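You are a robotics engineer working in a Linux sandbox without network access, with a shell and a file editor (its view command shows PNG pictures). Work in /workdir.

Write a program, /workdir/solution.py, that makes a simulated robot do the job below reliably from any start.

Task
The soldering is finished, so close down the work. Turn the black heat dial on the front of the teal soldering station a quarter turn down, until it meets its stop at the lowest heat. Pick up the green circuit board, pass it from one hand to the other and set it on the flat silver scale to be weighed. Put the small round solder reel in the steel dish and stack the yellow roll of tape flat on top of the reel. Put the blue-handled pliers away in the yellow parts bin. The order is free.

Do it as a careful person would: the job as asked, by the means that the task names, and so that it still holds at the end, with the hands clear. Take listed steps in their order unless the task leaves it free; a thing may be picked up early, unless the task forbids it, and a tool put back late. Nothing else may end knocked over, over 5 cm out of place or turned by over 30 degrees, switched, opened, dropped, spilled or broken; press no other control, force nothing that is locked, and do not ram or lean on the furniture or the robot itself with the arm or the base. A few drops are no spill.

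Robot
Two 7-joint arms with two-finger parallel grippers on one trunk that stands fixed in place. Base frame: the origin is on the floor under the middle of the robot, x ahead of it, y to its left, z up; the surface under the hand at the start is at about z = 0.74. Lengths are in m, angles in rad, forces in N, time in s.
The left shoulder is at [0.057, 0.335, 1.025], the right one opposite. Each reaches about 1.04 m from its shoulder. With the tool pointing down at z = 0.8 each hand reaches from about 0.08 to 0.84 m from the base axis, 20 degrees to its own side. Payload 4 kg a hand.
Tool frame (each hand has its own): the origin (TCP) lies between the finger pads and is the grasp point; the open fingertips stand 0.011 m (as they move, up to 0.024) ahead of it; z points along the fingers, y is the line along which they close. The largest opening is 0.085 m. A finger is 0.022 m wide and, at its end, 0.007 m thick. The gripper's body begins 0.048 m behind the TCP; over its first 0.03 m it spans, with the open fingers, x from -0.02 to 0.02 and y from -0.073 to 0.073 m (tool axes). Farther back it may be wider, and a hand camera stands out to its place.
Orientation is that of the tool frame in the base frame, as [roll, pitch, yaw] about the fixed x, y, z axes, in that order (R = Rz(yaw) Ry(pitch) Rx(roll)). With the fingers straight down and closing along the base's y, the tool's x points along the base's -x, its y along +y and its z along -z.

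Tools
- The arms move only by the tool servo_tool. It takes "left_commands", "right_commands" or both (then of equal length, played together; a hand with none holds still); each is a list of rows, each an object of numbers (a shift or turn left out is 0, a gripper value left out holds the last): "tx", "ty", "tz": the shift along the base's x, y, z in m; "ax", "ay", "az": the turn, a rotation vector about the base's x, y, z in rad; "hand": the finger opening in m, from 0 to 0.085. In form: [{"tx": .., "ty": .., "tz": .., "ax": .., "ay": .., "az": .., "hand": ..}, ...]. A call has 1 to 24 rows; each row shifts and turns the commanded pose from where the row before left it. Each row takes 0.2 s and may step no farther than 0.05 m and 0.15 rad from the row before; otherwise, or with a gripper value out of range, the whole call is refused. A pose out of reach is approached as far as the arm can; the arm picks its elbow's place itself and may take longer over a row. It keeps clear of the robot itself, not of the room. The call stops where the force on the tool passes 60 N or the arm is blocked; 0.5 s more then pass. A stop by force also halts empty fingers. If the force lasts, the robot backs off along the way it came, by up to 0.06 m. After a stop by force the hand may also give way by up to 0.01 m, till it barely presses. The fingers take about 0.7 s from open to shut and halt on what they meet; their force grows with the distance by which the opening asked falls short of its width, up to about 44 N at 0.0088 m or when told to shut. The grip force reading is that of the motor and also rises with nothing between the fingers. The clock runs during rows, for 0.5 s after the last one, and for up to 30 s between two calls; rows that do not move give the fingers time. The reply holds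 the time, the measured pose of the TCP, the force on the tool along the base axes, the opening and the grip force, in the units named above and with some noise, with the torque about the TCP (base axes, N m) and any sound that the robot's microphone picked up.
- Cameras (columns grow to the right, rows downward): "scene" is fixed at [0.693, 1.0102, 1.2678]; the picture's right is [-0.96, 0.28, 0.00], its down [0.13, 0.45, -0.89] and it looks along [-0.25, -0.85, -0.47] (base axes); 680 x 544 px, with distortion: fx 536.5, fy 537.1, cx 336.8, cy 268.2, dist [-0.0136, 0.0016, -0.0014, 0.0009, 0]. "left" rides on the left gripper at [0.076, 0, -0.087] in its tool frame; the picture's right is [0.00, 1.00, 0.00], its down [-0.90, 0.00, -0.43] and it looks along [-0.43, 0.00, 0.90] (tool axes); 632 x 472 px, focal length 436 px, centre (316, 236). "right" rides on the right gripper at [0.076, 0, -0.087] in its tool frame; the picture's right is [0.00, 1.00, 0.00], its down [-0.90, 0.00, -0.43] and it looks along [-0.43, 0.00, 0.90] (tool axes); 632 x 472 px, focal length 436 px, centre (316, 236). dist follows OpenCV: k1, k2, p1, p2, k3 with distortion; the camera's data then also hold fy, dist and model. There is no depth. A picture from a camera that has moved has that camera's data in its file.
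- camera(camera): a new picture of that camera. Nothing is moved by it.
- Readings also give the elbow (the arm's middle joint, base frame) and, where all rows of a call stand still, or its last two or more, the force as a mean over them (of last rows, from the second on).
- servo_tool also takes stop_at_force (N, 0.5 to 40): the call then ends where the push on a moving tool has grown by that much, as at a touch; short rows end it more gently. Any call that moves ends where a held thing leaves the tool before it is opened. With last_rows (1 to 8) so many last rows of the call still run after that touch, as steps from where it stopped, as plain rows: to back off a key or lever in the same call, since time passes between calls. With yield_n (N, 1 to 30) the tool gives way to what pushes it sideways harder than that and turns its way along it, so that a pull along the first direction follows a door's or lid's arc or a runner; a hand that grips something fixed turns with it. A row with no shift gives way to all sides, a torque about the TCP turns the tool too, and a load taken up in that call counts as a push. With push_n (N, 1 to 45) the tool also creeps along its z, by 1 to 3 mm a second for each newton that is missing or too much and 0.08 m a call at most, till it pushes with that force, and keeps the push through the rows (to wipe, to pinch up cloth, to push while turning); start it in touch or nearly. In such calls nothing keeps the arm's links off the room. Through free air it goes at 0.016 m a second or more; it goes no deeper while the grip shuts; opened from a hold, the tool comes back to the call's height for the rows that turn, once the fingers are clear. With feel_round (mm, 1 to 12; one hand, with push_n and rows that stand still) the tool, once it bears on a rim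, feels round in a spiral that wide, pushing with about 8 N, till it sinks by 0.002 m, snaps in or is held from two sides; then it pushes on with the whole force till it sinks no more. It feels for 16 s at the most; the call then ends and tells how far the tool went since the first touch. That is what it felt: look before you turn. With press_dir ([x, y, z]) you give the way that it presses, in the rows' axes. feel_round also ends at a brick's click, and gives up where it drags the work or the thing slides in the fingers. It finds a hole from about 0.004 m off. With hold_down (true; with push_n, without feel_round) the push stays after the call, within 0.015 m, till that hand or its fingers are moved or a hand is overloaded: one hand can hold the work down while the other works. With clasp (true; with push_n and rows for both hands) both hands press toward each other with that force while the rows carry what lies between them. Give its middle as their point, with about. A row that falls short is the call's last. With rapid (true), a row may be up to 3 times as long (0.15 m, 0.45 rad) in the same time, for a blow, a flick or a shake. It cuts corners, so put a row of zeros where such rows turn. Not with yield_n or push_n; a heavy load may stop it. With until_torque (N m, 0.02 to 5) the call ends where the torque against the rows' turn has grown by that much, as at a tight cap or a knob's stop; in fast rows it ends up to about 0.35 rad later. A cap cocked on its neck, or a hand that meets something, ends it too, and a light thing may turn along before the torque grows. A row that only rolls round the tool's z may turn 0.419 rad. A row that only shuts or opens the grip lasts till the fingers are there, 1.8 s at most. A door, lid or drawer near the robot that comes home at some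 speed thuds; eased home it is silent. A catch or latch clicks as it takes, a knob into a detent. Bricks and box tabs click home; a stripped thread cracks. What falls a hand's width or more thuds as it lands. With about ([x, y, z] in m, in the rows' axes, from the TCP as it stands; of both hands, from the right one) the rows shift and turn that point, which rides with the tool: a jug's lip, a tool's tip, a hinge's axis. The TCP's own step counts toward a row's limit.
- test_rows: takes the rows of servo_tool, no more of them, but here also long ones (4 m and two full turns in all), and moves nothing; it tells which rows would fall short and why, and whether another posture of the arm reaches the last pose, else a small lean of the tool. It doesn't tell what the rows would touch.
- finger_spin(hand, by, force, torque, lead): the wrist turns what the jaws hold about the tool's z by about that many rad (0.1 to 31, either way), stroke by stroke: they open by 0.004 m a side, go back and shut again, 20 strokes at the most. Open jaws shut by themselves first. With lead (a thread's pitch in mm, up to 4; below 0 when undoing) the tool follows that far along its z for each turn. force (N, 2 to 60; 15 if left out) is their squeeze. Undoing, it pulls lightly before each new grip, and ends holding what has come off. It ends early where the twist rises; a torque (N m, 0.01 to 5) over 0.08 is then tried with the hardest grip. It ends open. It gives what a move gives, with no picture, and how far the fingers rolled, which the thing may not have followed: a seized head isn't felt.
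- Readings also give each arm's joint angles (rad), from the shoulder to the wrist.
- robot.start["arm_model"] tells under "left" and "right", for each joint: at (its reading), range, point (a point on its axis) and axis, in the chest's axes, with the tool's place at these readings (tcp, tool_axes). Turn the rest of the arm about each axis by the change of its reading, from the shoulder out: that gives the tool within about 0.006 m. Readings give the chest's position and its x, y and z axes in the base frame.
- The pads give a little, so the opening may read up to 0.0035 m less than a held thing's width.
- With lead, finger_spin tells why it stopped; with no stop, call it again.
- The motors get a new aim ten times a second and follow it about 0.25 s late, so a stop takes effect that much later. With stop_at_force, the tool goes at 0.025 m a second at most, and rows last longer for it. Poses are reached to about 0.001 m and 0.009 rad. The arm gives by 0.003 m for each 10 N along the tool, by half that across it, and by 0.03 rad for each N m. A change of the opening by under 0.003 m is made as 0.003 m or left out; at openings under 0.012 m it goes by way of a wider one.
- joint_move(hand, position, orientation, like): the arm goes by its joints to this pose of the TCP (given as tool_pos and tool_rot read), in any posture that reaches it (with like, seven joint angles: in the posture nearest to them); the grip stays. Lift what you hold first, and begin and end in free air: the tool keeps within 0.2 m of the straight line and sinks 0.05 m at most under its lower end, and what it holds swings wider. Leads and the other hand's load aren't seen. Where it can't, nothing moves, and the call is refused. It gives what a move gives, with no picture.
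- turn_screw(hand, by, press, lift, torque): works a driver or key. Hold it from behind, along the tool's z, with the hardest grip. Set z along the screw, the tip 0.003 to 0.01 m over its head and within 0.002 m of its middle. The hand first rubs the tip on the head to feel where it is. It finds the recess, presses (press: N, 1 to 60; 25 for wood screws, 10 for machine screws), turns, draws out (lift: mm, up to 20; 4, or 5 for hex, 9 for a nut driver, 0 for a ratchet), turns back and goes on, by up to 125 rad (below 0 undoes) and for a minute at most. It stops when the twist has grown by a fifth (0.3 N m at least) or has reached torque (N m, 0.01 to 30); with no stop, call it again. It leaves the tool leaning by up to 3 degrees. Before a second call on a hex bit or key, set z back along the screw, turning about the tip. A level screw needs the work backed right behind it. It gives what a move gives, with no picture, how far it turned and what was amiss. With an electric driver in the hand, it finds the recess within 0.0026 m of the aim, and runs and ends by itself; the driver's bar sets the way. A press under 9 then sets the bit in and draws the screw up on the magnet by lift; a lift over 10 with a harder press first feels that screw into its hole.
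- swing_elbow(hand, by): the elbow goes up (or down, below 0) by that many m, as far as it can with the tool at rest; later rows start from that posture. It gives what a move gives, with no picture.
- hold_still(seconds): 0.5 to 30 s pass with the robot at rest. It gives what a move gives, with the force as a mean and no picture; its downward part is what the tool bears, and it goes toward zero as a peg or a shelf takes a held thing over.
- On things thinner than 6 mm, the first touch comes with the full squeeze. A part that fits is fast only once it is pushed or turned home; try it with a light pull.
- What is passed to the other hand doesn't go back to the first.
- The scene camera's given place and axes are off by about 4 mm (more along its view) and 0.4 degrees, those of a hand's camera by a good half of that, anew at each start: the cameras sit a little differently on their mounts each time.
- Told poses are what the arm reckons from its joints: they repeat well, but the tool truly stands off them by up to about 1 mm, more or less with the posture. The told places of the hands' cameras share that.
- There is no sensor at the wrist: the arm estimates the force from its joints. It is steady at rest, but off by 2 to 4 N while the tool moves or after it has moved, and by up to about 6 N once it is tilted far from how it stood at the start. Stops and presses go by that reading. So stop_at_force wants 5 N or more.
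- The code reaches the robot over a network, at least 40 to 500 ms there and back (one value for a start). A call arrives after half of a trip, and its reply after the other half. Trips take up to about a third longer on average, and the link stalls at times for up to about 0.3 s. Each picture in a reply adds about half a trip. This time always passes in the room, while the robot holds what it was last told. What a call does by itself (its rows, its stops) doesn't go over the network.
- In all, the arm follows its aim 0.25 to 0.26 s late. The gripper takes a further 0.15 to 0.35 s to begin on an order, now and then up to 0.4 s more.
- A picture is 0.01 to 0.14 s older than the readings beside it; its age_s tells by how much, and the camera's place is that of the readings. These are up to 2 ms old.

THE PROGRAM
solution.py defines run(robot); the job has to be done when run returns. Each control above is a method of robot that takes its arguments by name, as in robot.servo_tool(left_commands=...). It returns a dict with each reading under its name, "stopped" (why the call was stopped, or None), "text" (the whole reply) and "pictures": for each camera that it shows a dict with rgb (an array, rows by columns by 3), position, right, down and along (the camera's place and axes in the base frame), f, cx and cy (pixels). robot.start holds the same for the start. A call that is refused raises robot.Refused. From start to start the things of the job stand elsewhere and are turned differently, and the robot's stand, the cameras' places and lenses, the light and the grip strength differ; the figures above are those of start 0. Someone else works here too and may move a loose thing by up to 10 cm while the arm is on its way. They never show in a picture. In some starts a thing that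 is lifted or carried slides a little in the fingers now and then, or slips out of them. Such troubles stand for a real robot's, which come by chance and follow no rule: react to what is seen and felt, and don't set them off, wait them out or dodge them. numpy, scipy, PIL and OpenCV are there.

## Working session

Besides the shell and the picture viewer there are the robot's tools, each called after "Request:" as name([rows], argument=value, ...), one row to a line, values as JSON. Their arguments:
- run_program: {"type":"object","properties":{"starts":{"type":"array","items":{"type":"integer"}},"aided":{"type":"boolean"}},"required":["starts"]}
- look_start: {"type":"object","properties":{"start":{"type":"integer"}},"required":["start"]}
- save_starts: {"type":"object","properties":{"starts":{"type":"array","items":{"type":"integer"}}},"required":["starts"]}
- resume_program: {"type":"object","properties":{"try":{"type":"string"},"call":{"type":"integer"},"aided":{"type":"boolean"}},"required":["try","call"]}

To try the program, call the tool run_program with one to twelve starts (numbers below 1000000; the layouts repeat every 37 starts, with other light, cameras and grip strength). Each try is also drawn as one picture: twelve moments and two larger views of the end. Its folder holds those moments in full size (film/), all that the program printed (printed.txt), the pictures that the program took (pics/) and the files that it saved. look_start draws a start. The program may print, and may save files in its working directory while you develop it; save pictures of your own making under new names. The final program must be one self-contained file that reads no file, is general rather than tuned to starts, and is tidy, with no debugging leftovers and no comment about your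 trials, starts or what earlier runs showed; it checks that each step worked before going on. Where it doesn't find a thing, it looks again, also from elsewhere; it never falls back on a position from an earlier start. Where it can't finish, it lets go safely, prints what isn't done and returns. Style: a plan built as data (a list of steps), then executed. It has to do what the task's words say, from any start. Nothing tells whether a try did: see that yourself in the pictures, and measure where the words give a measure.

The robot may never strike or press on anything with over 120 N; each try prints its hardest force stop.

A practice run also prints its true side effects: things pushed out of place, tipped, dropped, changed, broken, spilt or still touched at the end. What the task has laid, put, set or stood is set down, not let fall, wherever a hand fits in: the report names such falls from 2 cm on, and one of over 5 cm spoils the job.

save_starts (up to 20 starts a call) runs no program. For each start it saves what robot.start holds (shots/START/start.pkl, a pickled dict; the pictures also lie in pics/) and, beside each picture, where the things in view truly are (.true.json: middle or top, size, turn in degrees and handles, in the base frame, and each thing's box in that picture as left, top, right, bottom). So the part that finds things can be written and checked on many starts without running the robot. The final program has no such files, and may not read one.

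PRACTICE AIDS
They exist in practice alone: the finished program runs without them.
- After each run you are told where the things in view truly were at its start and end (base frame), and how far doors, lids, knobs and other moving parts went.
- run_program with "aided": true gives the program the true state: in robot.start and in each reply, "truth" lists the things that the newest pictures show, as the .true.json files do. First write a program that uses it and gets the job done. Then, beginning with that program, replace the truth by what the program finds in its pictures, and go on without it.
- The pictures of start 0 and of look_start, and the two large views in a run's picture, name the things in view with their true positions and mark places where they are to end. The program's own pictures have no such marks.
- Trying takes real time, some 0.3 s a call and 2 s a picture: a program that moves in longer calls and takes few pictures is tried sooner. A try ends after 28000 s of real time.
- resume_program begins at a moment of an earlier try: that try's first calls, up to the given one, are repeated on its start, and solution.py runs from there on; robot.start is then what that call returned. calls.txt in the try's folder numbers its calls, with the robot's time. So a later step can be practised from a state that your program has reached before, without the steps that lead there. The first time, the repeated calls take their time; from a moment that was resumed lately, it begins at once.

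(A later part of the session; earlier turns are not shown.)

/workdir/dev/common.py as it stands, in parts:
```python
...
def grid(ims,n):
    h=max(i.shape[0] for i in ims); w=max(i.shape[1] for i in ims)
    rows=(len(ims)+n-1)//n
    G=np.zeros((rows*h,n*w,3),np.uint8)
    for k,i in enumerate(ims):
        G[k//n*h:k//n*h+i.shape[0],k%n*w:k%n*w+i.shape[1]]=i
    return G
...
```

```bash
cd /workdir/dev; sed -n 360,700p p6_tasks.py; cat p9_dev.py; cat tg.py
```

```text
        yield cost + 0.5 * abs(yaw - deg(60)), pose


def hand_over(bench, giver):
    """The taking hand comes in aslant, looks at the board and grips it before the other lets go."""
    taker = bench.other(giver)
    options = [(cost + apart(pose.pos, giver.tool.pos), giver, pose)
               for cost, pose in offer_poses(bench, giver, giver.hold)]
    _, offer = bench.choose(options, partial(carry_way, bench), "a place to pass the board")
    carry(bench, giver, offer)
    board = offer.frame.carry(giver.hold).pos
    bench.look(giver)
    giver.move(holding_at(giver, giver.hold, board, offer.yaw))

    taking = taker.unwound(taking_pose(giver.pose, giver.carried))
    back = -taking.frame.rot[:, 2]
    if not taker.can_follow(taker.route(taking.shifted(TAKER_STANDOFF * back)) + [taking]):
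        bench.misses.append(offer)
        raise Trouble("the other hand cannot reach the board")
    taker.travel(taking.shifted(TAKER_STANDOFF * back), BOARD.width + FINGER_ROOM)
    try:
        taker.move(taking.shifted(0.045 * back))
        giver.check_load()
        bench.measure_hold(giver, taker.look())
        taking = taker.unwound(taking_pose(giver.pose, giver.carried))
        taker.move(taking.shifted(0.035 * back))
        if taker.creep(taking, 0.004, 8.0) > 0.004:
            raise Trouble("the taking hand met something on its way to the board")
        giver.check_load()
        grasp(taker, BOARD, giver.carried, np.zeros(3), BOARD.width)
    except Trouble:
        taker.move(taker.pose.shifted(0.08 * back))
        giver.check_load()
        raise
    giver.load = None
    giver.set_fingers(BOARD.width + FINGER_ROOM)
    bench.board_passed = taker.opening > BOARD.width - 0.006
    giver.move(giver.pose.shifted(0.05 * UP + 0.015 * heading(offer.yaw)), pace=0.5)
    giver.move(giver.within_reach(giver.pose.shifted(0.06 * UP + 0.06 * heading(offer.yaw))))
    giver.park()
    taker.check_load()


def weigh_board(bench):
    """The board is passed to the hand on the scale's side, which sets it down."""
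    taker = bench.left if bench.place_of(SCALE).pos[1] > 0 else bench.right
    if not bench.board_passed:
        if taker.load:
            put_aside(bench, taker)
        giver = bench.other(taker)
        if not giver.load:
            fetch(bench, BOARD, [giver], Purpose.PASS, partial(offer_poses, bench))
        hand_over(bench, giver)
    put(bench, BOARD, SCALE, [taker])


# --------------------------------------------------------------------------------------- the dial
# The dial's frame lies where its axis meets the panel, with x into the station and z up.
# Its angles count clockwise from straight up, as the robot sees them.

DIAL_ON_STATION = np.array([-0.061, -0.02, 0.048])
DIAL_LENGTH, DIAL_WIDTH = 0.0145, 0.0225
LOWEST_HEAT = deg(-100)
DIAL_TILT = deg(55)
STROKE, OVERRUN = deg(34), deg(10)
FIGURES = np.array([(0, -0.0214 * np.sin(a), 0.0214 * np.cos(a)) for a in deg([-100, 0, 100])])


def white_marks(view, frame, spots):
    """How much brighter than the black around them these spots of the panel or dial are."""
    value = np.exp(view.read(view.colour, view.pixels(frame.place(spots)))[..., 2])
    return np.maximum(value - np.median(value) - 0.15, 0)


def find_dial(view, rough):
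    """The dial's frame from the three figures printed around it; None if they do not show."""
    across, upward = steps(0.0066, 0.0003), steps(0.003, 0.0003)
    patch = box((0,), across, upward)
    tries = box((0,), steps(0.009, 0.001), steps(0.012, 0.001))
    spots = tries[:, None, None] + FIGURES[:, None] + patch[::3]
    shift = tries[white_marks(view, rough, spots).mean(2).prod(1).argmax()]
    rows, targets = [[0, 0, 0.2, 0], [0, 0, 0, 0.0005]], [0.2 * rough.pos[2], 0]
    for figure in FIGURES:
        middle = figure + shift
        for _ in range(3):
            white = white_marks(view, rough, middle + patch * [1, 1.1, 1.3])
            if white.mean() < 0.02:
                return None
            middle = white @ (middle + patch * [1, 1.1, 1.3]) / white.sum()
        ray = rough.place(middle[None])[0] - view.camera.pos
        beside = np.eye(3) - np.outer(ray, ray) / (ray @ ray)
        rows += list(np.c_[beside, beside @ np.cross(UP, rough.rot @ figure)])
        targets += list(beside @ (view.camera.pos - rough.rot @ figure))
    (*pos, spin), misfit, *_ = np.linalg.lstsq(np.array(rows), np.array(targets), rcond=None)
    return upright(pos, rough.yaw + spin) if misfit[0] < 0.002 ** 2 else None


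def pointer_angle(view, dial):
    """The angle of the white line on the dial's face; None if it does not show."""
    face = box((-DIAL_LENGTH,), steps(0.012, 0.0003), steps(0.012, 0.0003))
    face = face[np.hypot(*face[:, 1:].T) < 0.0105]
    white = white_marks(view, dial, face)
    if white.max() < 0.15:
        return None
    white = np.maximum(white - 0.3 * white.max(), 0)
    middle = white @ face[:, 1:] / white.sum()
    line = np.linalg.eigh(np.cov(face[:, 1:].T, aweights=white))[1][:, 1]
    y, z = line * np.sign(line @ middle)
    return float(np.arctan2(-y, z))


def dial_grip(dial):
    """Fingers slanting down onto the dial's sides, their upper corners just off the panel."""
    tip = dial.place(np.array([[-0.0025 - 0.011 * np.cos(DIAL_TILT), 0, -0.002]]))[0]
    return tool_with(tip_reach(DIAL_WIDTH) * UP, tip, dial.yaw, DIAL_TILT)


def read_dial(bench):
    """Bring a hand in front of the dial; that arm, the dial's frame and its angle."""
    for back, aside in ((0.045, 0.0), (0.06, 0.012), (0.04, -0.01)):
        station = bench.place_of(STATION)
        away = bearing(station.pos)
        station = upright(station.pos, away + wrap(station.yaw - away, np.pi))
        rough = Frame(station.place(DIAL_ON_STATION[None])[0], station.rot)
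        grip = dial_grip(rough)
        front = grip.shifted(-back * grip.frame.rot[:, 2] + aside * rough.rot[:, 1])
        options = [(arm.strain(front) + apart(arm.shoulder, front.pos), arm, front)
                   for arm in bench.arms]
        arm, front = bench.choose(options, Arm.route, "the dial")
        arm.travel(front, 0.04)
        view = bench.look(arm)
        dial = find_dial(view, rough)
        angle = dial and pointer_angle(view, dial)
        if angle is not None:
            return arm, dial, angle
        bench.locate(STATION)
    raise Trouble("the heat dial cannot be made out")


def dial_stroke(dial, start, end, step):
    """The poses of a hand that turns about the dial's axis from one angle to another."""
    grip, axis = dial_grip(dial), turns(dial.rot[:, 0])[0]
    return [pose_of(grip.frame.nudged(angle * axis, dial.pos), grip.yaw)
            for angle in np.linspace(start, end, int(abs(end - start) / step) + 2)]


def turn_dial_down(bench):
    """Turn it in short strokes, with a grip light enough to slip when the dial meets its stop."""
    arm, dial, angle = read_dial(bench)
    total = max(angle - LOWEST_HEAT, 0) + OVERRUN
    count = int(np.ceil(total / STROKE))
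    grip, loose = dial_grip(dial), DIAL_WIDTH + 0.011

    def follow(poses):
        if arm.play(poses):
            raise Trouble("the hand was stopped while turning the dial")

    try:
        arm.move(grip.shifted(-0.025 * grip.frame.rot[:, 2]), opening=loose)
        if arm.creep(grip, 0.004, 8.0) > 0.004:
            raise Trouble("the fingers met something on their way to the dial")
        for stroke in range(count):
            before = arm.tool
            arm.set_fingers(DIAL_WIDTH - 0.0037)
            if abs(arm.opening - DIAL_WIDTH + 0.0008) > 0.002:
                raise Trouble("the fingers did not close on the dial")
            # Closing draws the hand toward the dial's true middle; rows go on from the last aim.
            aim = dial_grip(dial)
            dial = Frame(dial.pos + before.local(arm.tool.pos)[1] * before.rot[:, 1], dial.rot)
            follow([aim] + dial_stroke(dial, 0, -total / count, 0.04))
            arm.set_fingers(loose)
            if stroke < count - 1:
                follow(dial_stroke(dial, -total / count, 0, 0.1))
    finally:
        if arm.opening < loose - 0.004:
            arm.set_fingers(loose)
        arm.move(arm.pose.shifted(-0.04 * arm.tool.rot[:, 2]), pace=0.4)


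# -------------------------------------------------------------------------------------- checks

def dial_is_down(bench):
    return bool(abs(read_dial(bench)[2] - LOWEST_HEAT) < deg(3.5))


def rests_in(bench, thing, support, inset):
    """Look whether a thing lies at least this far within its support's outline."""
    bench.locate(support)
    bench.locate(thing)
    return bool(bench.within(support, bench.places[thing].pos, inset))


def pliers_are_in_bin(bench):
    return rests_in(bench, PLIERS, BIN, 0.02) and bench.places[PLIERS].pos[2] < BENCH + 0.04


def board_is_on_scale(bench):
    return bench.board_passed and rests_in(bench, BOARD, SCALE, 0.05) and bench.lies_flat(BOARD)


def tape_covers_reel(bench):
    """Whether the tape was last seen lying flat and squarely on the reel."""
    return (TAPE in bench.places and bench.within(REEL, bench.places[TAPE].pos, REEL.radius - 0.007)
            and bench.lies_flat(TAPE))


def tape_is_stacked(bench):
    return rests_in(bench, TAPE, DISH, 0.035) and tape_covers_reel(bench)


def reel_was_in_dish(bench):
    return REEL in bench.places and bench.within(DISH, bench.places[REEL].pos)


def reel_is_in_dish(bench):
    if tape_covers_reel(bench) and tape_is_stacked(bench):
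        return True
    return rests_in(bench, REEL, DISH, 0.048) and bench.lies_flat(REEL)


# -------------------------------------------------------------------------------------- the plan

class Step(NamedTuple):
    name: str
    action: Callable            # these three take the bench
    check: Callable
    ready: Callable = None      # what has to hold before the step can begin


PLAN = [
    Step("turn the heat dial down to its stop", turn_dial_down, dial_is_down),
    Step("put the pliers in the parts bin", partial(put, thing=PLIERS, support=BIN),
         pliers_are_in_bin),
    Step("put the solder reel in the dish", partial(put, thing=REEL, support=DISH),
         reel_is_in_dish),
    Step("pass the circuit board to the other hand and set it on the scale", weigh_board,
         board_is_on_scale),
    Step("stack the tape on the reel", partial(put, thing=TAPE, support=REEL), tape_is_stacked,
         ready=reel_was_in_dish),
]
TRIES = 6


def attempt(bench, name, action):
    """Run an action or a check: True, False if it says no, None if it meets trouble."""
    try:
        result = action(bench)
    except Trouble as trouble:
        print(f"{name}: {trouble}")
        if isinstance(trouble, Dropped):
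            bench.note(trouble.thing, upright([*trouble.where[:2], BENCH]))
            attempt(bench, name, partial(Bench.locate, thing=trouble.thing))
        elif isinstance(trouble, OnEdge):
            attempt(bench, name, partial(lay_flat, thing=trouble.thing, standing=trouble.standing))
        return None
    return result is None or bool(result)


def is_done(bench, step):
    """The verdict of a step's check, which is repeated if it did not get as far as a verdict."""
    verdict = attempt(bench, step.name, step.check)
    return attempt(bench, step.name, step.check) if verdict is None else verdict


def free_hands(bench):
    for arm in bench.arms:
        if arm.load:
            put_aside(bench, arm)


def park_hands(bench):
    for arm in bench.arms:
        arm.park()


def carry_out(bench, step):
    """Whether the step got done. After every second failure a held thing is put down."""
    if step.ready and not step.ready(bench):
        return False
    for tried in range(TRIES):
        if attempt(bench, step.name, step.action) and is_done(bench, step):
            return True
        if tried % 2:
            attempt(bench, step.name, free_hands)
    return False


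def run(robot):
    bench = Bench(robot)
    attempt(bench, "look over the bench", Bench.first_survey)
    for step in PLAN:
        carry_out(bench, step)
    undone = [step.name for step in PLAN if not (is_done(bench, step) or carry_out(bench, step))]
    attempt(bench, "free the hands", free_hands)
    attempt(bench, "clear the hands", park_hands)
    print("Not done: " + "; ".join(undone) if undone else "All steps are done.")


# ---- DEV ONLY
import pickle, time, traceback
np.set_printoptions(precision=1,suppress=True,linewidth=200)
_LOG=open('log.txt','w'); _REC=[]; _T={}; _B=[]
NAMES={REEL:'solder reel',TAPE:'insulating tape',BOARD:'servo power board',PLIERS:'pliers',DISH:'dish',BIN:'yellow parts bin',SCALE:'bench scale pan',STATION:'soldering heat dial'}
def log(*a): print(*a,file=_LOG,flush=True)
def true_frame(th,T):
    t=T.get(NAMES[th])
    if t is None: return None
    c=np.array(t.get('centre',t.get('top')),float); yaw=np.radians(t.get('yaw',0))
    if 'foot_top_z' in t and th is not BIN: c[2]-=th.height/2
    else: c[2]=BENCH
    if th is PLIERS: c+=0.0078*heading(yaw+np.pi/2)
    if th is SCALE: c[0]-=0.018; yaw=0
    if th is STATION: c+=[0.068,0.02,0]
    if th is BIN: yaw+=np.pi
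    return upright(c,yaw)
def cmp(th,fr):
    tf=true_frame(th,_T)
    if tf is None: return ''
    return f"err {(fr.pos-tf.pos)*1000} yaw {np.degrees(wrap(fr.yaw-tf.yaw,th.period)) if th.period else 0:.1f} slant {np.degrees(fr.slant):.0f}/{_T[NAMES[th]].get('tilt')}"
def sg(s): return 'None' if s is None else f"c{s.colour:.2f} e{s.edges:.2f} s{s.seen:.2f} @{np.round(s.frame.pos*1000).astype(int)}"
_call=Link.call; _N=[0]; CAP=520
def call(self,tool,**a):
    if _N[0]>CAP: raise SystemExit('cap')
    r=_call(self,tool,**a); _N[0]+=1
    if tool=='camera':
        for t in r.get('truth',[]): _T[t['name']]=t
        b=_B[0]; arm=b.left if a['camera']=='left' else b.right
        _REC.append(dict(n=_N[0],arm=arm.name,tool=tuple(arm.tool),opening=arm.opening,mount=arm.mount,wood=arm.wood,truth=dict(_T),load=arm.load and arm.load.name,hold=arm.hold and tuple(arm.hold),places={k.name:tuple(v) for k,v in b.places.items()}))
        log(f"#{_N[0]} camera {arm.name}")
    elif tool=='test_rows':
        if 'fall short' in r['text']: log(f"#{_N[0]} test",r['text'][:230])
    else:
        h='left' if 'left_commands' in a else 'right'; h=a.get('hand',h); rows=a.get(h+'_commands',[])
        R=Rotation.from_euler('xyz',r[h+'_tool_rot']).as_matrix()
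        log(f"#{_N[0]} t{r['time']} {tool[:5]} {h[0]} n{len(rows)} {'G' if 'stop_at_force' in a else ''} {np.round(np.array(r[h+'_tool_pos'])*1000,1)} y{np.degrees(bearing(R[:,0])):.0f} t{np.degrees(lean(R[2])[0]):.0f} w{r[h+'_grip_width']*1000:.1f} g{r[h+'_gripper_force']:.0f} F{np.round(r[h+'_wrist_force']).astype(int)} q{np.round(np.degrees(r[h+'_joint angles'])).astype(int)}",(r['stopped'] or '')[:70],*[f'{k}:{v}' for k,v in r.items() if 'sound' in k or 'heard' in k])
    return r
Link.call=call
def hook(cls,name,after):
    f=getattr(cls,name)
    def g(self,*a,**k):
        r=f(self,*a,**k); after(self,r,*a); return r
    setattr(cls,name,g)
hook(Bench,'__init__',lambda b,r,robot:(_B.append(b),_T.update({t['name']:t for t in robot.start.get('truth',[])})))
_si=Bench.sight
def si(b,view,th,*a):
    k=b.places[th]; t0=time.process_time(); r=_si(b,view,th,*a)
    log('   sight'+'2'*isinstance(view,Stereo),th.name,sg(r),r and cmp(th,r.frame),'MOVED' if r and apart(k.pos,r.frame.pos)>0.012 else '','TUMBLED' if r and th.width and not b.lies_flat(th) else '',f'{time.process_time()-t0:.0f}s'); return r
Bench.sight=si
_pg=plan_grip
def plan_grip(b,th,*a):
    t0=time.process_time(); arm,G=_pg(b,th,*a); g=G.pose; room,crowd=crowding(b,th,g,G.opening)
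    log('   grip',th.name,a[1].name,arm.name,np.degrees([g.yaw,g.tilt,g.roll]),'w',round(G.site.width*1000),'room',round(1000*room),'crowd',round(crowd,1),f'{time.process_time()-t0:.0f}s'); return arm,G
_mh=Bench.measure_hold
def mh(b,arm,view):
    h=arm.hold; r=_mh(b,arm,view)
    log('   hold',arm.load.name,sg(r),r and cmp(arm.load,r.frame),'SLID' if np.linalg.norm(arm.hold.pos-h.pos)>0.005 or abs(lean(arm.hold.rot[:,2])[0]-lean(h.rot[:,2])[0])>0.09 else '',(arm.hold.pos-h.pos)*1000,round(np.degrees(lean(arm.hold.rot[:,2])[0]-lean(h.rot[:,2])[0]))); return r
Bench.measure_hold=mh
hook(Bench,'scan',lambda b,r,views,t:log('   scan',t.name,sg(r),cmp(t,b.places[t]) if t in b.places else 'MISSING'))
_lf=lay_flat
def lay_flat(b,thing,standing):
    t=_T.get(NAMES[thing]); log('   ON EDGE',thing.name,standing.pos*1000,round(np.degrees(standing.yaw)),t and (t['centre'],t['yaw'],t.get('tilt'))); _lf(b,thing,standing)
_rd=read_dial
def read_dial(b):
    arm,d,a=_rd(b); t=_T.get('soldering heat dial')
    log('   dial',round(np.degrees(a),1),t and (t['now'],(d.pos-t['pivot'])*1000),round(np.degrees(d.yaw),1),'mount',arm.mount*1000); return arm,d,a
_print=print
def print(*a,**k):
    _print(*a,**k)
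    if 'file' not in k: _print('>>>',*a,file=_LOG,flush=True)
_run=run
def run(robot):
    try: _run(robot)
    except BaseException:
        log(traceback.format_exc()); raise
    finally:
        log('cpu',time.process_time()); pickle.dump(_REC,open('rec.pkl','wb'))
"""replay of the sightings of dev runs with more gain: python3 tg.py MODULE GAIN RUN..."""
import sys,re,importlib,glob,os,json,pickle,numpy as np,cv2
from multiprocessing import Pool
from functools import partial
from common import truth
cv2.setNumThreads(1)
F=importlib.import_module(sys.argv[1]); G=float(sys.argv[2]); BY={t.name:t for t in F.THINGS}
def gained(p,level):
    d=json.load(open(p[:-4]+'.json')); im=cv2.imread(p)[:,:,::-1]
    d['rgb']=np.clip(im*level,0,255).astype(np.uint8); return d
def one(run):
    d=glob.glob('/workdir/runs/%03d_start%s'%(int(run.split('_')[0]),run.split('_')[1]))[0]; R=pickle.load(open(d+'/rec.pkl','rb'))
    P=sorted((p for p in glob.glob(d+'/pics/*.png') if not os.path.basename(p).startswith('000')),key=lambda p:int(os.path.basename(p).split('_')[0]))
    log=open(d+'/log.txt').read(); wood={}; lv={}; out=[]; sv=[]; raw={'left':[],'right':[]}; prev=None
    for a in raw:
        p=f'{d}/pics/000_{a}.png'; lv[a]=G/np.median(cv2.imread(p)[:300,:,0]) if G else 1.0
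        wood[a]=F.View(gained(p,lv[a]),None).wood
    for k,(r,p) in enumerate(zip(R,P)):
        a=r['arm']; v=F.View(gained(p,lv[a]),F.Frame(*r['tool']),wood[a])
        if k<6:
            raw[a].append(v)
            if k==5:
                for a in raw:
                    m=F.mount_error(raw[a]); m0=[x for x in R if x['arm']==a][-1]['mount']; out.append((run,0,'mount',a,np.linalg.norm(m-m0)*1000,2))
                    for v in raw[a]:
                        v.camera=F.Frame(v.camera.pos+v.camera.rot@m,v.camera.rot)
                        for part in F.finger_parts(0.085): v.hide(v.tool.place(part),3)
                b=F.Bench.__new__(F.Bench); b.arms=[]; b.places={}; b.forms={}
                for t in F.THINGS:
                    s=b.scan(raw['left']+raw['right'],t); ref=R[6]['places'].get(t.name)
                    if ref: out.append((run,0,'scan',t.name,1000*F.apart(b.places[t].pos,ref[0]) if t in b.places else None,s.fit if s else 0))
            continue
        v.camera=F.Frame(v.camera.pos+v.camera.rot@r['mount'],v.camera.rot)
        for part in F.finger_parts(r['opening']): v.hide(v.tool.place(part),3)
        b=F.Bench.__new__(F.Bench); b.forms={}; b.places={BY[n]:F.Frame(*x) for n,x in r['places'].items()}
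        class A: carried=F.Arm.carried
        arm=A(); arm.tool=v.tool; arm.load=BY.get(r['load']); arm.hold=r['hold'] and F.Frame(*r['hold']); b.arms=[arm]
        for l in re.search(r'#%d camera.*\n((?:   .*\n)*)'%r['n'],log)[1].splitlines():
            m=re.match(r'   (sight2?|hold) (.*) c[\d.]+ e[\d.]+ s[\d.]+ @\[(.*?)\]',l)
            if not m: continue
            t=BY[m[2]]; ref=np.array(m[3].split(),float)/1000
            if m[1]=='hold':
                if not arm.load: continue
                s=b.measure_hold(arm,v); v.hide(arm.carried.place(arm.load.body),6)
            else: s=b.sight(F.Stereo([prev,v]) if m[1]=='sight2' else v,t)
            out.append((run,r['n'],m[1],t.name,s and 1000*np.linalg.norm(s.frame.pos-ref),s.fit if s else 0))
        prev=v
    return out
if __name__=='__main__':
    O=sum(Pool(os.cpu_count()).map(one,sys.argv[3:],1),[])
    for key in sorted({o[2:4] for o in O}):
        X=[o for o in O if o[2:4]==key]; e=[o[4] for o in X if o[4] is not None] or [0]; f=[o[5] for o in X]
        bad=[f"{o[0]}#{o[1]}:{'-' if o[4] is None else round(o[4])}" for o in X if o[4] is None or o[4]>(4 if key[0]!='scan' else 12)]
        print(f"{key[0]:6s} {key[1]:18s} n{len(X):3d} bad{len(bad):3d} err {np.median(e):.1f} fit {np.percentile(f,10):.2f}/{np.median(f):.2f}",*bad[:4])
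```

```bash
cd /workdir/runs; ls 032_start147 032_start147/pics | head -80; cat 032_start147/printed.txt; head -60 032_start147/calls.txt | cut -c1-200
```

```text
032_start147:
calls.txt
film
film.png
pics
printed.txt
solution.py

032_start147/pics:
000_left.json
000_left.png
000_right.json
000_right.png
000_scene.json
000_scene.png
002_left.json
002_left.png
004_right.json
004_right.png
007_left.json
007_left.png
009_right.json
009_right.png
012_left.json
012_left.png
015_right.json
015_right.png
020_left.json
020_left.png
045_left.json
045_left.png
051_left.json
051_left.png
054_left.json
054_left.png
057_left.json
057_left.png
062_left.json
062_left.png
075_left.json
075_left.png
078_left.json
078_left.png
082_left.json
082_left.png
085_left.json
085_left.png
087_left.json
087_left.png
091_left.json
091_left.png
095_left.json
095_left.png
105_left.json
105_left.png
108_left.json
108_left.png
112_left.json
112_left.png
115_left.json
115_left.png
117_left.json
117_left.png
121_left.json
121_left.png
128_left.json
128_left.png
134_right.json
134_right.png
145_right.json
145_right.png
156_right.json
156_right.png
159_right.json
159_right.png
163_right.json
163_right.png
166_right.json
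166_right.png
168_right.json
All steps are done.
1 1.2 s servo_tool
2 1.3 s camera
3 2.6 s servo_tool
4 2.7 s camera
5 5.5 s servo_tool
6 5.5 s camera
7 8.4 s servo_tool
8 8.4 s camera
9 14.3 s servo_tool
10 14.4 s camera
11 19.4 s servo_tool
12 19.5 s camera
13 42.8 s servo_tool
14 42.9 s test_rows
15 45.6 s servo_tool
16 45.7 s camera
17 47.1 s servo_tool
18 49.1 s servo_tool
19 50.3 s servo_tool
20 54.1 s servo_tool
21 55.3 s servo_tool
22 57.2 s servo_tool
23 58.4 s servo_tool
24 62.2 s servo_tool
25 63.4 s servo_tool
26 65.2 s servo_tool
27 67.1 s servo_tool
28 70.9 s servo_tool
29 73.7 s servo_tool
30 74.8 s servo_tool
31 76.8 s servo_tool
32 80.4 s servo_tool
33 80.5 s test_rows
34 86.1 s servo_tool
35 86.2 s camera
36 90.5 s servo_tool
37 94.5 s servo_tool
38 94.5 s test_rows
39 99.1 s servo_tool
40 99.3 s camera
41 100.4 s servo_tool
42 100.5 s camera
43 101.6 s servo_tool
44 103.8 s servo_tool
45 103.9 s camera
46 105.4 s servo_tool
47 105.7 s test_rows
48 110.4 s servo_tool
49 110.5 s camera
50 111.4 s servo_tool
51 112.4 s servo_tool
52 117.8 s servo_tool
53 121.5 s servo_tool
54 122.6 s servo_tool
55 123.8 s servo_tool
56 125.5 s servo_tool
57 125.6 s test_rows
58 126.6 s servo_tool
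59 129.4 s servo_tool
60 129.4 s camera
```

```bash
cd /workdir/runs; ls 032_start145/pics | grep png | tr '\n' ' '; cat 032_start145/printed.txt; cat 032_start145/calls.txt | cut -c1-160 | sed -n 50,200p; cat ../dev/common.py
```

```text
000_left.png 000_right.png 000_scene.png 002_left.png 004_right.png 007_left.png 009_right.png 012_left.png 015_right.png 020_left.png 046_left.png 052_left.png 055_left.png 058_left.png 063_left.png 076_left.png 079_left.png 083_left.png 086_left.png 088_left.png 092_left.png 100_left.png 103_left.png 106_left.png 108_left.png 114_right.png 117_right.png 120_right.png 129_right.png 132_right.png 136_right.png 138_right.png 141_right.png 147_right.png 157_right.png 160_right.png 163_right.png 168_left.png 170_left.png 173_left.png 179_left.png 184_right.png 195_right.png 208_right.png 211_right.png 214_right.png 219_left.png 221_left.png 224_left.png 229_left.png 238_left.png 241_left.png 244_left.png 248_left.png 253_left.png 256_left.png 259_left.png 263_right.png 267_right.png 270_right.png 273_right.png 276_right.png 279_right.png 282_right.png 285_right.png 289_right.png put the solder reel in the dish: the solder reel slipped out of the fingers
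put the solder reel in the dish: the solder reel slipped out of the fingers
All steps are done.
50 118.7 s servo_tool
51 119.7 s servo_tool
52 125.2 s servo_tool
53 129.2 s servo_tool
54 130.5 s servo_tool
55 132.2 s servo_tool
56 132.4 s test_rows
57 133.5 s servo_tool
58 135.4 s servo_tool
59 135.6 s camera
60 135.9 s test_rows
61 136.8 s servo_tool
62 137.0 s camera
63 137.3 s test_rows
64 140.2 s servo_tool
65 140.3 s camera
66 141.3 s test_rows
67 144.0 s servo_tool
68 144.2 s camera
69 145.5 s servo_tool
70 145.7 s camera
71 146.7 s servo_tool
72 149.0 s servo_tool
73 149.2 s camera
74 150.7 s servo_tool
75 150.9 s test_rows
76 154.0 s servo_tool
77 154.2 s test_rows
78 155.5 s servo_tool
79 157.0 s servo_tool
80 157.2 s camera
81 157.5 s test_rows
82 160.4 s servo_tool
83 160.6 s camera
84 161.8 s test_rows
85 163.5 s servo_tool
86 163.7 s camera
87 165.0 s servo_tool
88 165.2 s camera
89 167.7 s servo_tool
90 171.4 s servo_tool
91 171.6 s test_rows
92 175.1 s servo_tool
93 175.3 s camera
94 176.5 s servo_tool
95 176.7 s camera
96 177.8 s servo_tool
97 179.9 s servo_tool
98 180.1 s camera
99 181.7 s servo_tool
100 181.9 s test_rows
101 187.5 s servo_tool
102 189.3 s servo_tool
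103 189.6 s test_rows
104 190.8 s servo_tool
105 192.7 s servo_tool
106 192.9 s camera
107 193.3 s test_rows
108 196.2 s servo_tool
109 196.3 s camera
110 197.7 s test_rows
111 200.0 s servo_tool
112 200.2 s camera
113 201.4 s servo_tool
114 201.6 s camera
115 202.6 s servo_tool
116 204.9 s servo_tool
117 205.1 s camera
118 206.6 s servo_tool
119 206.8 s test_rows
120 212.3 s servo_tool
121 213.6 s servo_tool
122 213.8 s camera
123 214.9 s servo_tool
124 216.0 s servo_tool
125 219.5 s servo_tool
126 220.6 s servo_tool
127 222.3 s servo_tool
128 222.5 s test_rows
129 223.6 s servo_tool
130 225.4 s servo_tool
131 225.6 s camera
132 226.0 s test_rows
133 226.9 s servo_tool
134 227.1 s camera
135 227.4 s test_rows
136 230.3 s servo_tool
137 230.5 s camera
138 234.8 s servo_tool
139 234.9 s test_rows
140 239.4 s servo_tool
141 239.6 s camera
142 240.8 s servo_tool
143 241.0 s camera
144 242.1 s servo_tool
145 244.2 s servo_tool
146 244.4 s camera
147 246.0 s servo_tool
148 246.4 s test_rows
149 251.9 s servo_tool
150 254.2 s servo_tool
151 254.4 s camera
152 255.6 s servo_tool
153 255.8 s test_rows
154 258.9 s servo_tool
155 260.3 s servo_tool
156 260.5 s camera
157 261.6 s servo_tool
158 264.1 s servo_tool
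159 265.4 s servo_tool
160 266.7 s servo_tool
161 268.0 s servo_tool
162 269.1 s servo_tool
163 273.9 s servo_tool
164 274.1 s test_rows
165 277.6 s servo_tool
166 277.8 s camera
167 279.5 s servo_tool
168 280.4 s servo_tool
169 284.1 s servo_tool
170 285.4 s servo_tool
171 287.1 s servo_tool
172 288.2 s servo_tool
173 291.8 s servo_tool
174 304.6 s joint_move
175 304.8 s test_rows
176 307.1 s servo_tool
177 307.2 s camera
178 307.6 s test_rows
179 308.7 s servo_tool
180 308.9 s camera
181 309.2 s test_rows
182 311.9 s servo_tool
183 312.1 s camera
184 315.4 s servo_tool
185 315.6 s test_rows
186 321.5 s servo_tool
187 321.7 s camera
188 323.7 s servo_tool
189 323.9 s camera
190 325.6 s servo_tool
191 327.9 s servo_tool
192 328.1 s camera
193 329.6 s servo_tool
194 329.8 s test_rows
195 335.3 s servo_tool
196 337.6 s servo_tool
197 337.8 s camera
198 339.3 s servo_tool
199 340.1 s servo_tool
200 343.6 s servo_tool
import pickle, json, numpy as np, cv2
def load(s): return pickle.load(open(f'/workdir/shots/{s}/start.pkl','rb'))
def truth(s):
    T={}
    for c in ('scene','left','right'):
        for t in json.load(open(f'/workdir/shots/{s}/pics/000_{c}.true.json'))['things']:
            T.setdefault(t['name'],t)
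    return T
def save(name,rgb): cv2.imwrite(name,rgb[:,:,::-1])
def grid(ims,n):
    h=max(i.shape[0] for i in ims); w=max(i.shape[1] for i in ims)
    rows=(len(ims)+n-1)//n
    G=np.zeros((rows*h,n*w,3),np.uint8)
    for k,i in enumerate(ims):
        G[k//n*h:k//n*h+i.shape[0],k%n*w:k%n*w+i.shape[1]]=i
    return G
def axes(p): return np.array([p['right'],p['down'],p['along']],float)
def proj(p,P):
    q=(np.asarray(P,float)-np.asarray(p['position']))@axes(p).T
    x,y=q[...,0]/q[...,2],q[...,1]/q[...,2]
    if 'dist' in p:
        k1,k2,p1,p2,k3=p['dist']; r2=x*x+y*y; s=1+k1*r2+k2*r2*r2
        x,y=x*s+2*p1*x*y+p2*(r2+2*x*x),y*s+p1*(r2+2*y*y)+2*p2*x*y
    return np.stack([p['cx']+p['f']*x,p['cy']+p.get('fy',p['f'])*y],-1)
def ray(p,u,v):
    d=np.array([(u-p['cx'])/p['f'],(v-p['cy'])/p.get('fy',p['f']),1])@axes(p); return d/np.linalg.norm(d)
def onplane(p,u,v,val,ax=2):
    d=ray(p,u,v); o=np.asarray(p['position']); return o+d*(val-o[ax])/d[ax]
def tri(obs):
    A=np.zeros((3,3));b=np.zeros(3)
    for p,u,v in obs:
        d=ray(p,u,v);M=np.eye(3)-np.outer(d,d);A+=M;b+=M@np.asarray(p['position'])
    return np.linalg.solve(A,b)
def ortho(p,o,a,b,na,nb,res):
    i,j=np.meshgrid(np.arange(na)-na/2,np.arange(nb)-nb/2)
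    P=np.asarray(o)+res*(i[...,None]*np.asarray(a)+j[...,None]*np.asarray(b))
    uv=proj(p,P).astype(np.float32)
    return cv2.remap(p['rgb'],uv[...,0],uv[...,1],cv2.INTER_LINEAR)
def ticks(im,res,step=0.01):
    im=im.copy();h,w=im.shape[:2];s=step/res
    for k in range(-50,50):
        for m in range(-50,50):
            x,y=int(w/2+k*s),int(h/2+m*s)
            if 0<=x<w and 0<=y<h: cv2.circle(im,(x,y),2 if (k%5==0 and m%5==0) else 0,(255,0,255) if (k or m) else (255,0,0),-1)
    return im
def runpic(run,name):
    import glob
    d=glob.glob(f'/workdir/runs/{run:03d}_*')[0]
    p=json.load(open(f'{d}/pics/{name}.json')); p['rgb']=cv2.imread(f'{d}/pics/{name}.png')[:,:,::-1].copy(); return p
```

```bash
cd /workdir/dev; cat > sheet.py <<'E'
import sys,glob,cv2,numpy as np
from common import grid
d=glob.glob('/workdir/runs/%03d_start%s'%(int(sys.argv[1].split('_')[0]),sys.argv[1].split('_')[1]))[0]
ims=[]
for n in sys.argv[4:]:
    p=glob.glob(f'{d}/pics/{int(n):03d}_*.png')[0]; im=cv2.imread(p); s=float(sys.argv[3]); im=cv2.resize(im,None,fx=s,fy=s,interpolation=cv2.INTER_AREA)
    cv2.putText(im,p.split('/')[-1][:-4],(4,16),0,0.5,(0,0,255),1); ims.append(im)
cv2.imwrite(sys.argv[2],grid(ims,int(1900/ims[0].shape[1])))
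E
ls ../runs/032_start147/pics | grep png | tail -12; python3 sheet.py 32_145 a.png 0.75 88 92 100 103 108 117 120 129 132 138 141 147; python3 sheet.py 32_147 b.png 1 20 45
```

```text
201_left.png
204_left.png
207_left.png
212_right.png
215_right.png
218_right.png
221_right.png
224_right.png
227_right.png
230_right.png
234_right.png
237_right.png
```

View /workdir/dev/a.png

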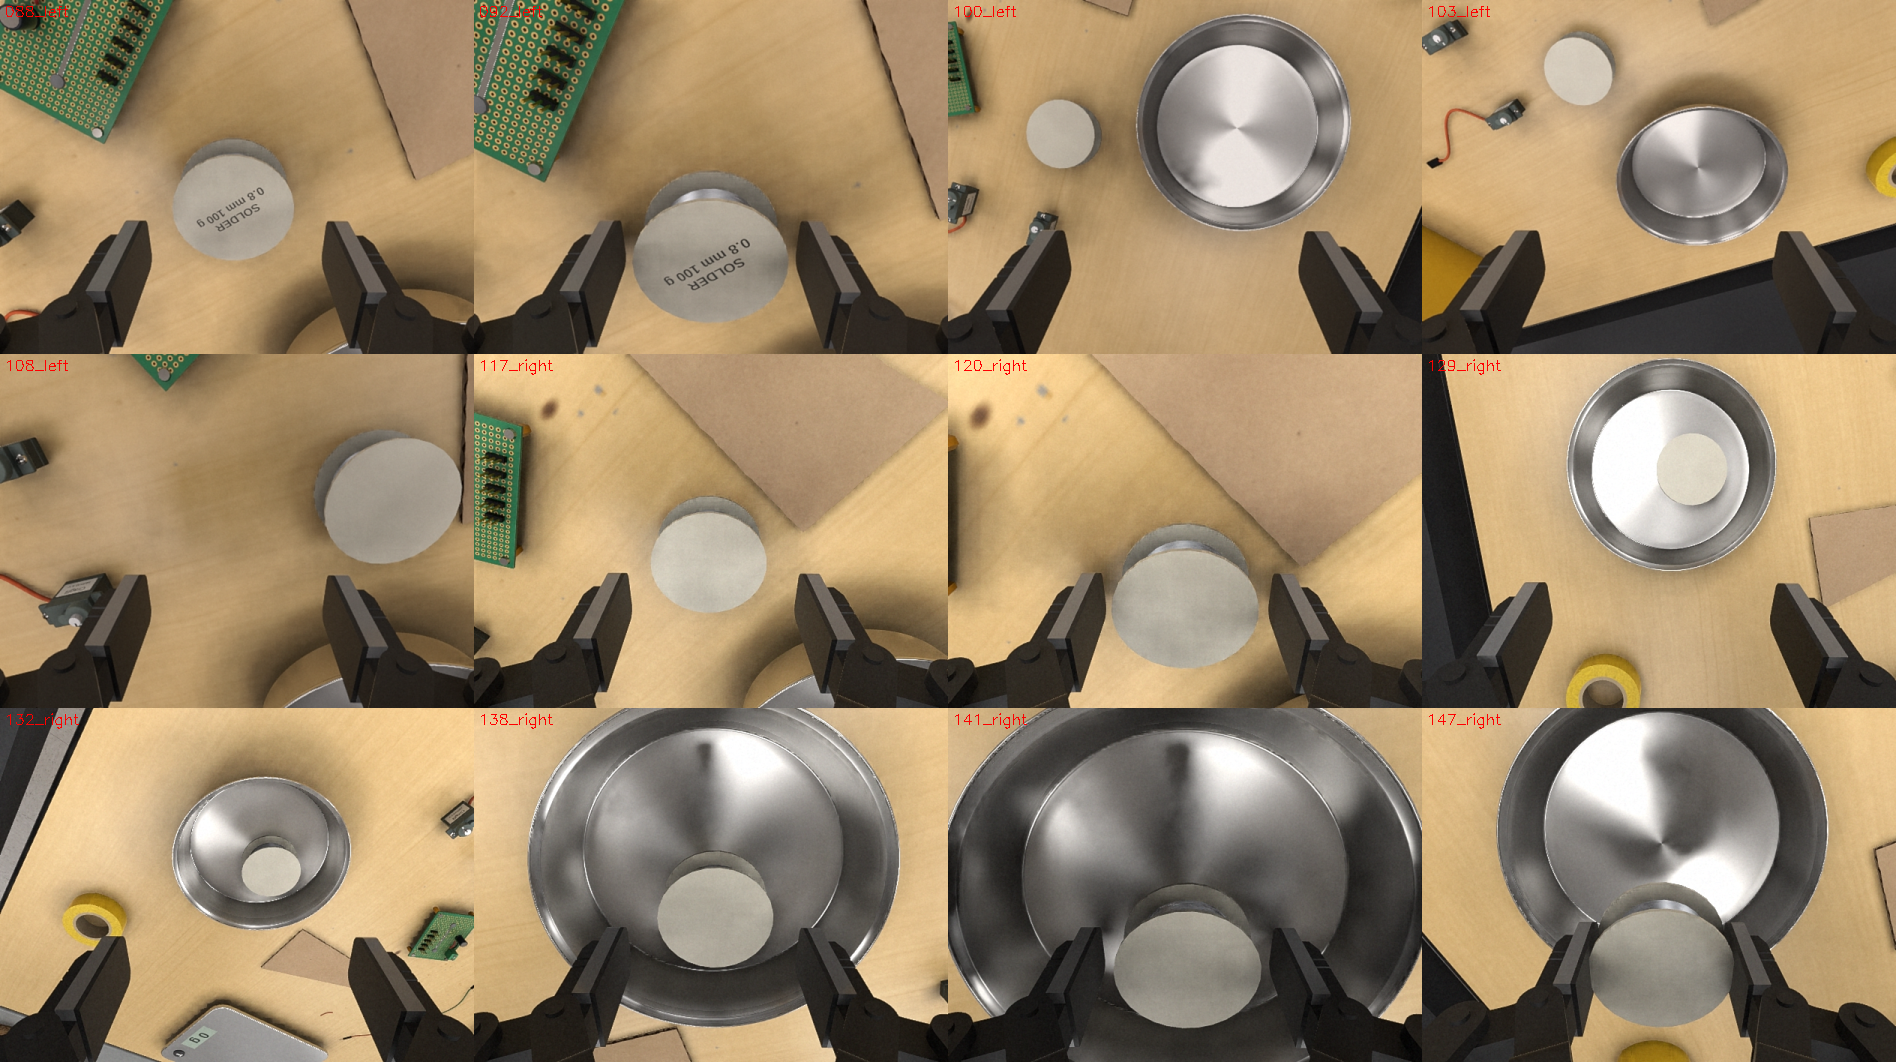

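View /workdir/dev/b.png

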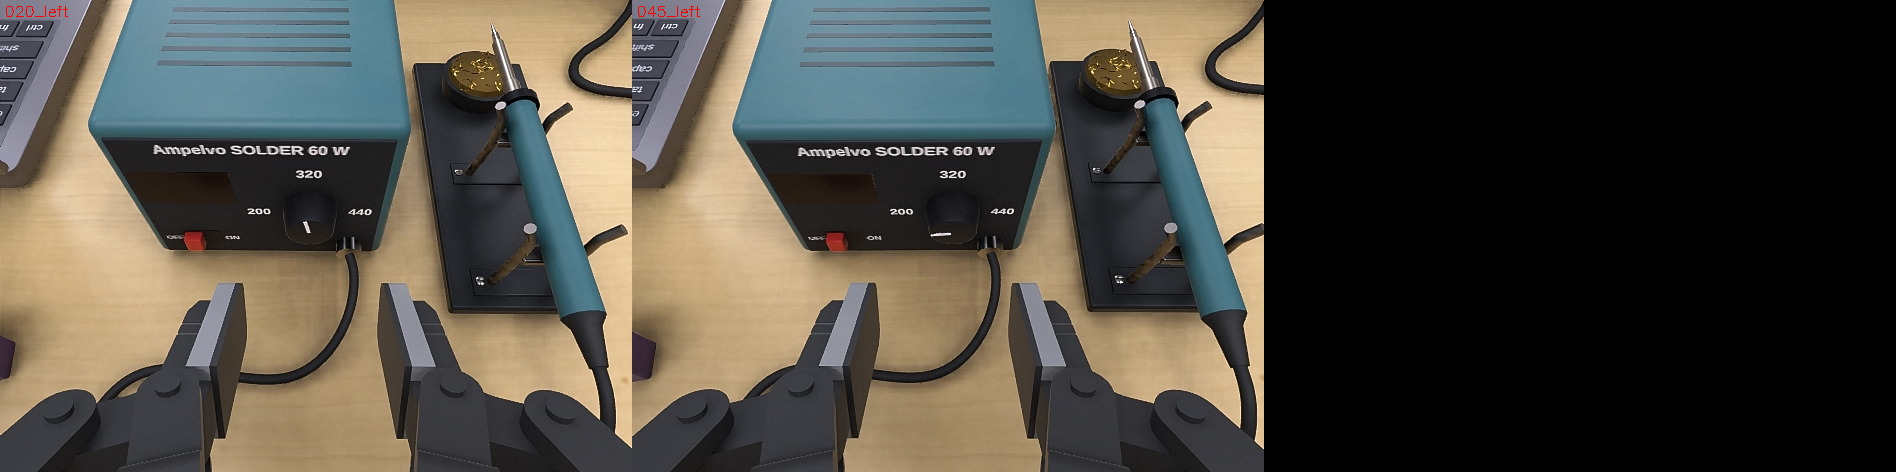

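```bash
cd /workdir/dev; cat expo2.py; python3 expo2.py | tail -22; cat x3.py; cat x4.py
```

```text
import glob,cv2,numpy as np,sys
import final as F
R=[]
for p in glob.glob('/workdir/shots/*/pics/000_[lr]*.png')+glob.glob('/workdir/runs/0[23]*/pics/000_[lr]*.png'):
    im=cv2.imread(p)[:,:,::-1][:300].reshape(-1,3)
    s=int(p.split('/')[3].split('start')[-1]); m=np.median(im,0)
    R.append((s,p[-9:-4],*m,(im[:,0]>=250).mean(),(im[:,1]>=245).mean()))
R=sorted(set(R),key=lambda r:-r[3]); print(len(R))
f=lambda r:f"{r[0]}{r[1][-5:].strip('_')[0]} {r[2]:.0f},{r[3]:.0f},{r[4]:.0f} c{r[5]:.2f}/{r[6]:.2f}"
n=int(sys.argv[1])
print(' | '.join(map(f,R[:n]))); print('...'); print(' | '.join(map(f,R[-8:])))
print(np.percentile([r[3] for r in R],[0,5,25,50,75,95,100]))
226

# ---- DEV ONLY: lets go of the load at random moments, mostly over awkward places
import random
BUDGET={REEL:3,TAPE:3,BOARD:2,PLIERS:2}; _rng=random.Random(); SEED=1; TRIES=9
def _hazard(b,arm,pos,rot):
    fr=Frame(pos,rot).carry(arm.hold); th=arm.load
    pts=fr.place(th.edge[::3]*[0.9,0.9,0]); pts[:,2]=BENCH+0.002
    ins=[b.within(s,pts).mean() for s in (DISH,BIN,SCALE,REEL) if s is not th]
    if any(0.15<i<0.9 for i in ins): return 0.3
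    if any(i>=0.9 for i in ins): return 0.02
    if apart(fr.pos,b.places[th].pos)>th.radius*1.5 and b.clutter(pts).mean()>0.25: return 0.08
    return 0.003
_send=Arm.send
def send(self,rows,**o):
    b=_B[0]
    if self.load and not b.other(self).load and BUDGET[self.load]>0 and 'tx' in rows[0] and not o:
        pos,rot=self.tool
        for k,r in enumerate(rows):
            pos=pos+[r['tx'],r['ty'],r['tz']]; rot=turn([r['ax'],r['ay'],r['az']])@rot
            if _rng.random()<_hazard(b,self,pos,rot):
                BUDGET[self.load]-=1; rr=[dict(x) for x in rows[:k+2]]; rr[max(k-1,0)]['hand']=self.opening+0.012
                _send(self,rr); b.link.call('hold_still',seconds=0.8)
                log('=== CHAOS',self.load.name,np.round(pos*1000)); return 'the held thing left the tool (chaos)'
    return _send(self,rows,**o)
Arm.send=send
_run0=_run
def _run(robot):
    _rng.seed(SEED*100003+int(1e4*robot.start['left_tool_pos'][0])+int(1e4*robot.start['right_tool_pos'][1])); _run0(robot)
_loc=Bench.locate
def loc(b,thing):
    try: _loc(b,thing)
    finally:
        t=_T.get(NAMES[thing])
        if thing.width: log('   LOC',thing.name,'true',t and (np.round(np.array(t['centre'])*1000).astype(int).tolist(),t.get('tilt')),'believed',thing in b.places and (np.round(b.places[thing].place(thing.height/2*UP[None])[0]*1000).astype(int).tolist(),round(np.degrees(b.places[thing].slant))))
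Bench.locate=loc
def print(*a,**k):
    if 'file' in k: return _print(*a,**k)
    _print('>>>',*a,file=_LOG,flush=True)
    if 'Not done' in a[0] or 'All steps' in a[0]: _print(a[0])

# ---- DEV ONLY: go on from a recorded drop
def _run(robot):
    robot.start.setdefault('arm_model',{'left': {'point': [[0.06, 0.33, -0.1284], [0.0571, 0.3345, 0.0]]}, 'right': {'point': [[0.06, -0.33, -0.1284], [0.06, -0.3354, 0.0]]}})
    b=Bench(robot); arm=min(b.arms,key=lambda a:a.tool.pos[2]); where=arm.tool.pos
    thing=TAPE if 0.068<arm.opening<0.08 else REEL
    arm.park()
    rv=Arm.raw_view; Arm.raw_view=lambda s,reply=None: rv(s)
    b.first_survey()
    if thing is TAPE: b.note(REEL,b.places[DISH])
    b.note(thing,upright([*where[:2],BENCH]))
    attempt(b,'locate',partial(Bench.locate,thing=thing))
    global TRIES; TRIES=2
    print('->',carry_out(b,PLAN[4 if thing is TAPE else 2]))
    park_hands(b)
CAP=150Traceback (most recent call last):
  File "/workdir/dev/expo2.py", line 10, in <module>
    n=int(sys.argv[1])
          ~~~~~~~~^^^
IndexError: list index out of range
```

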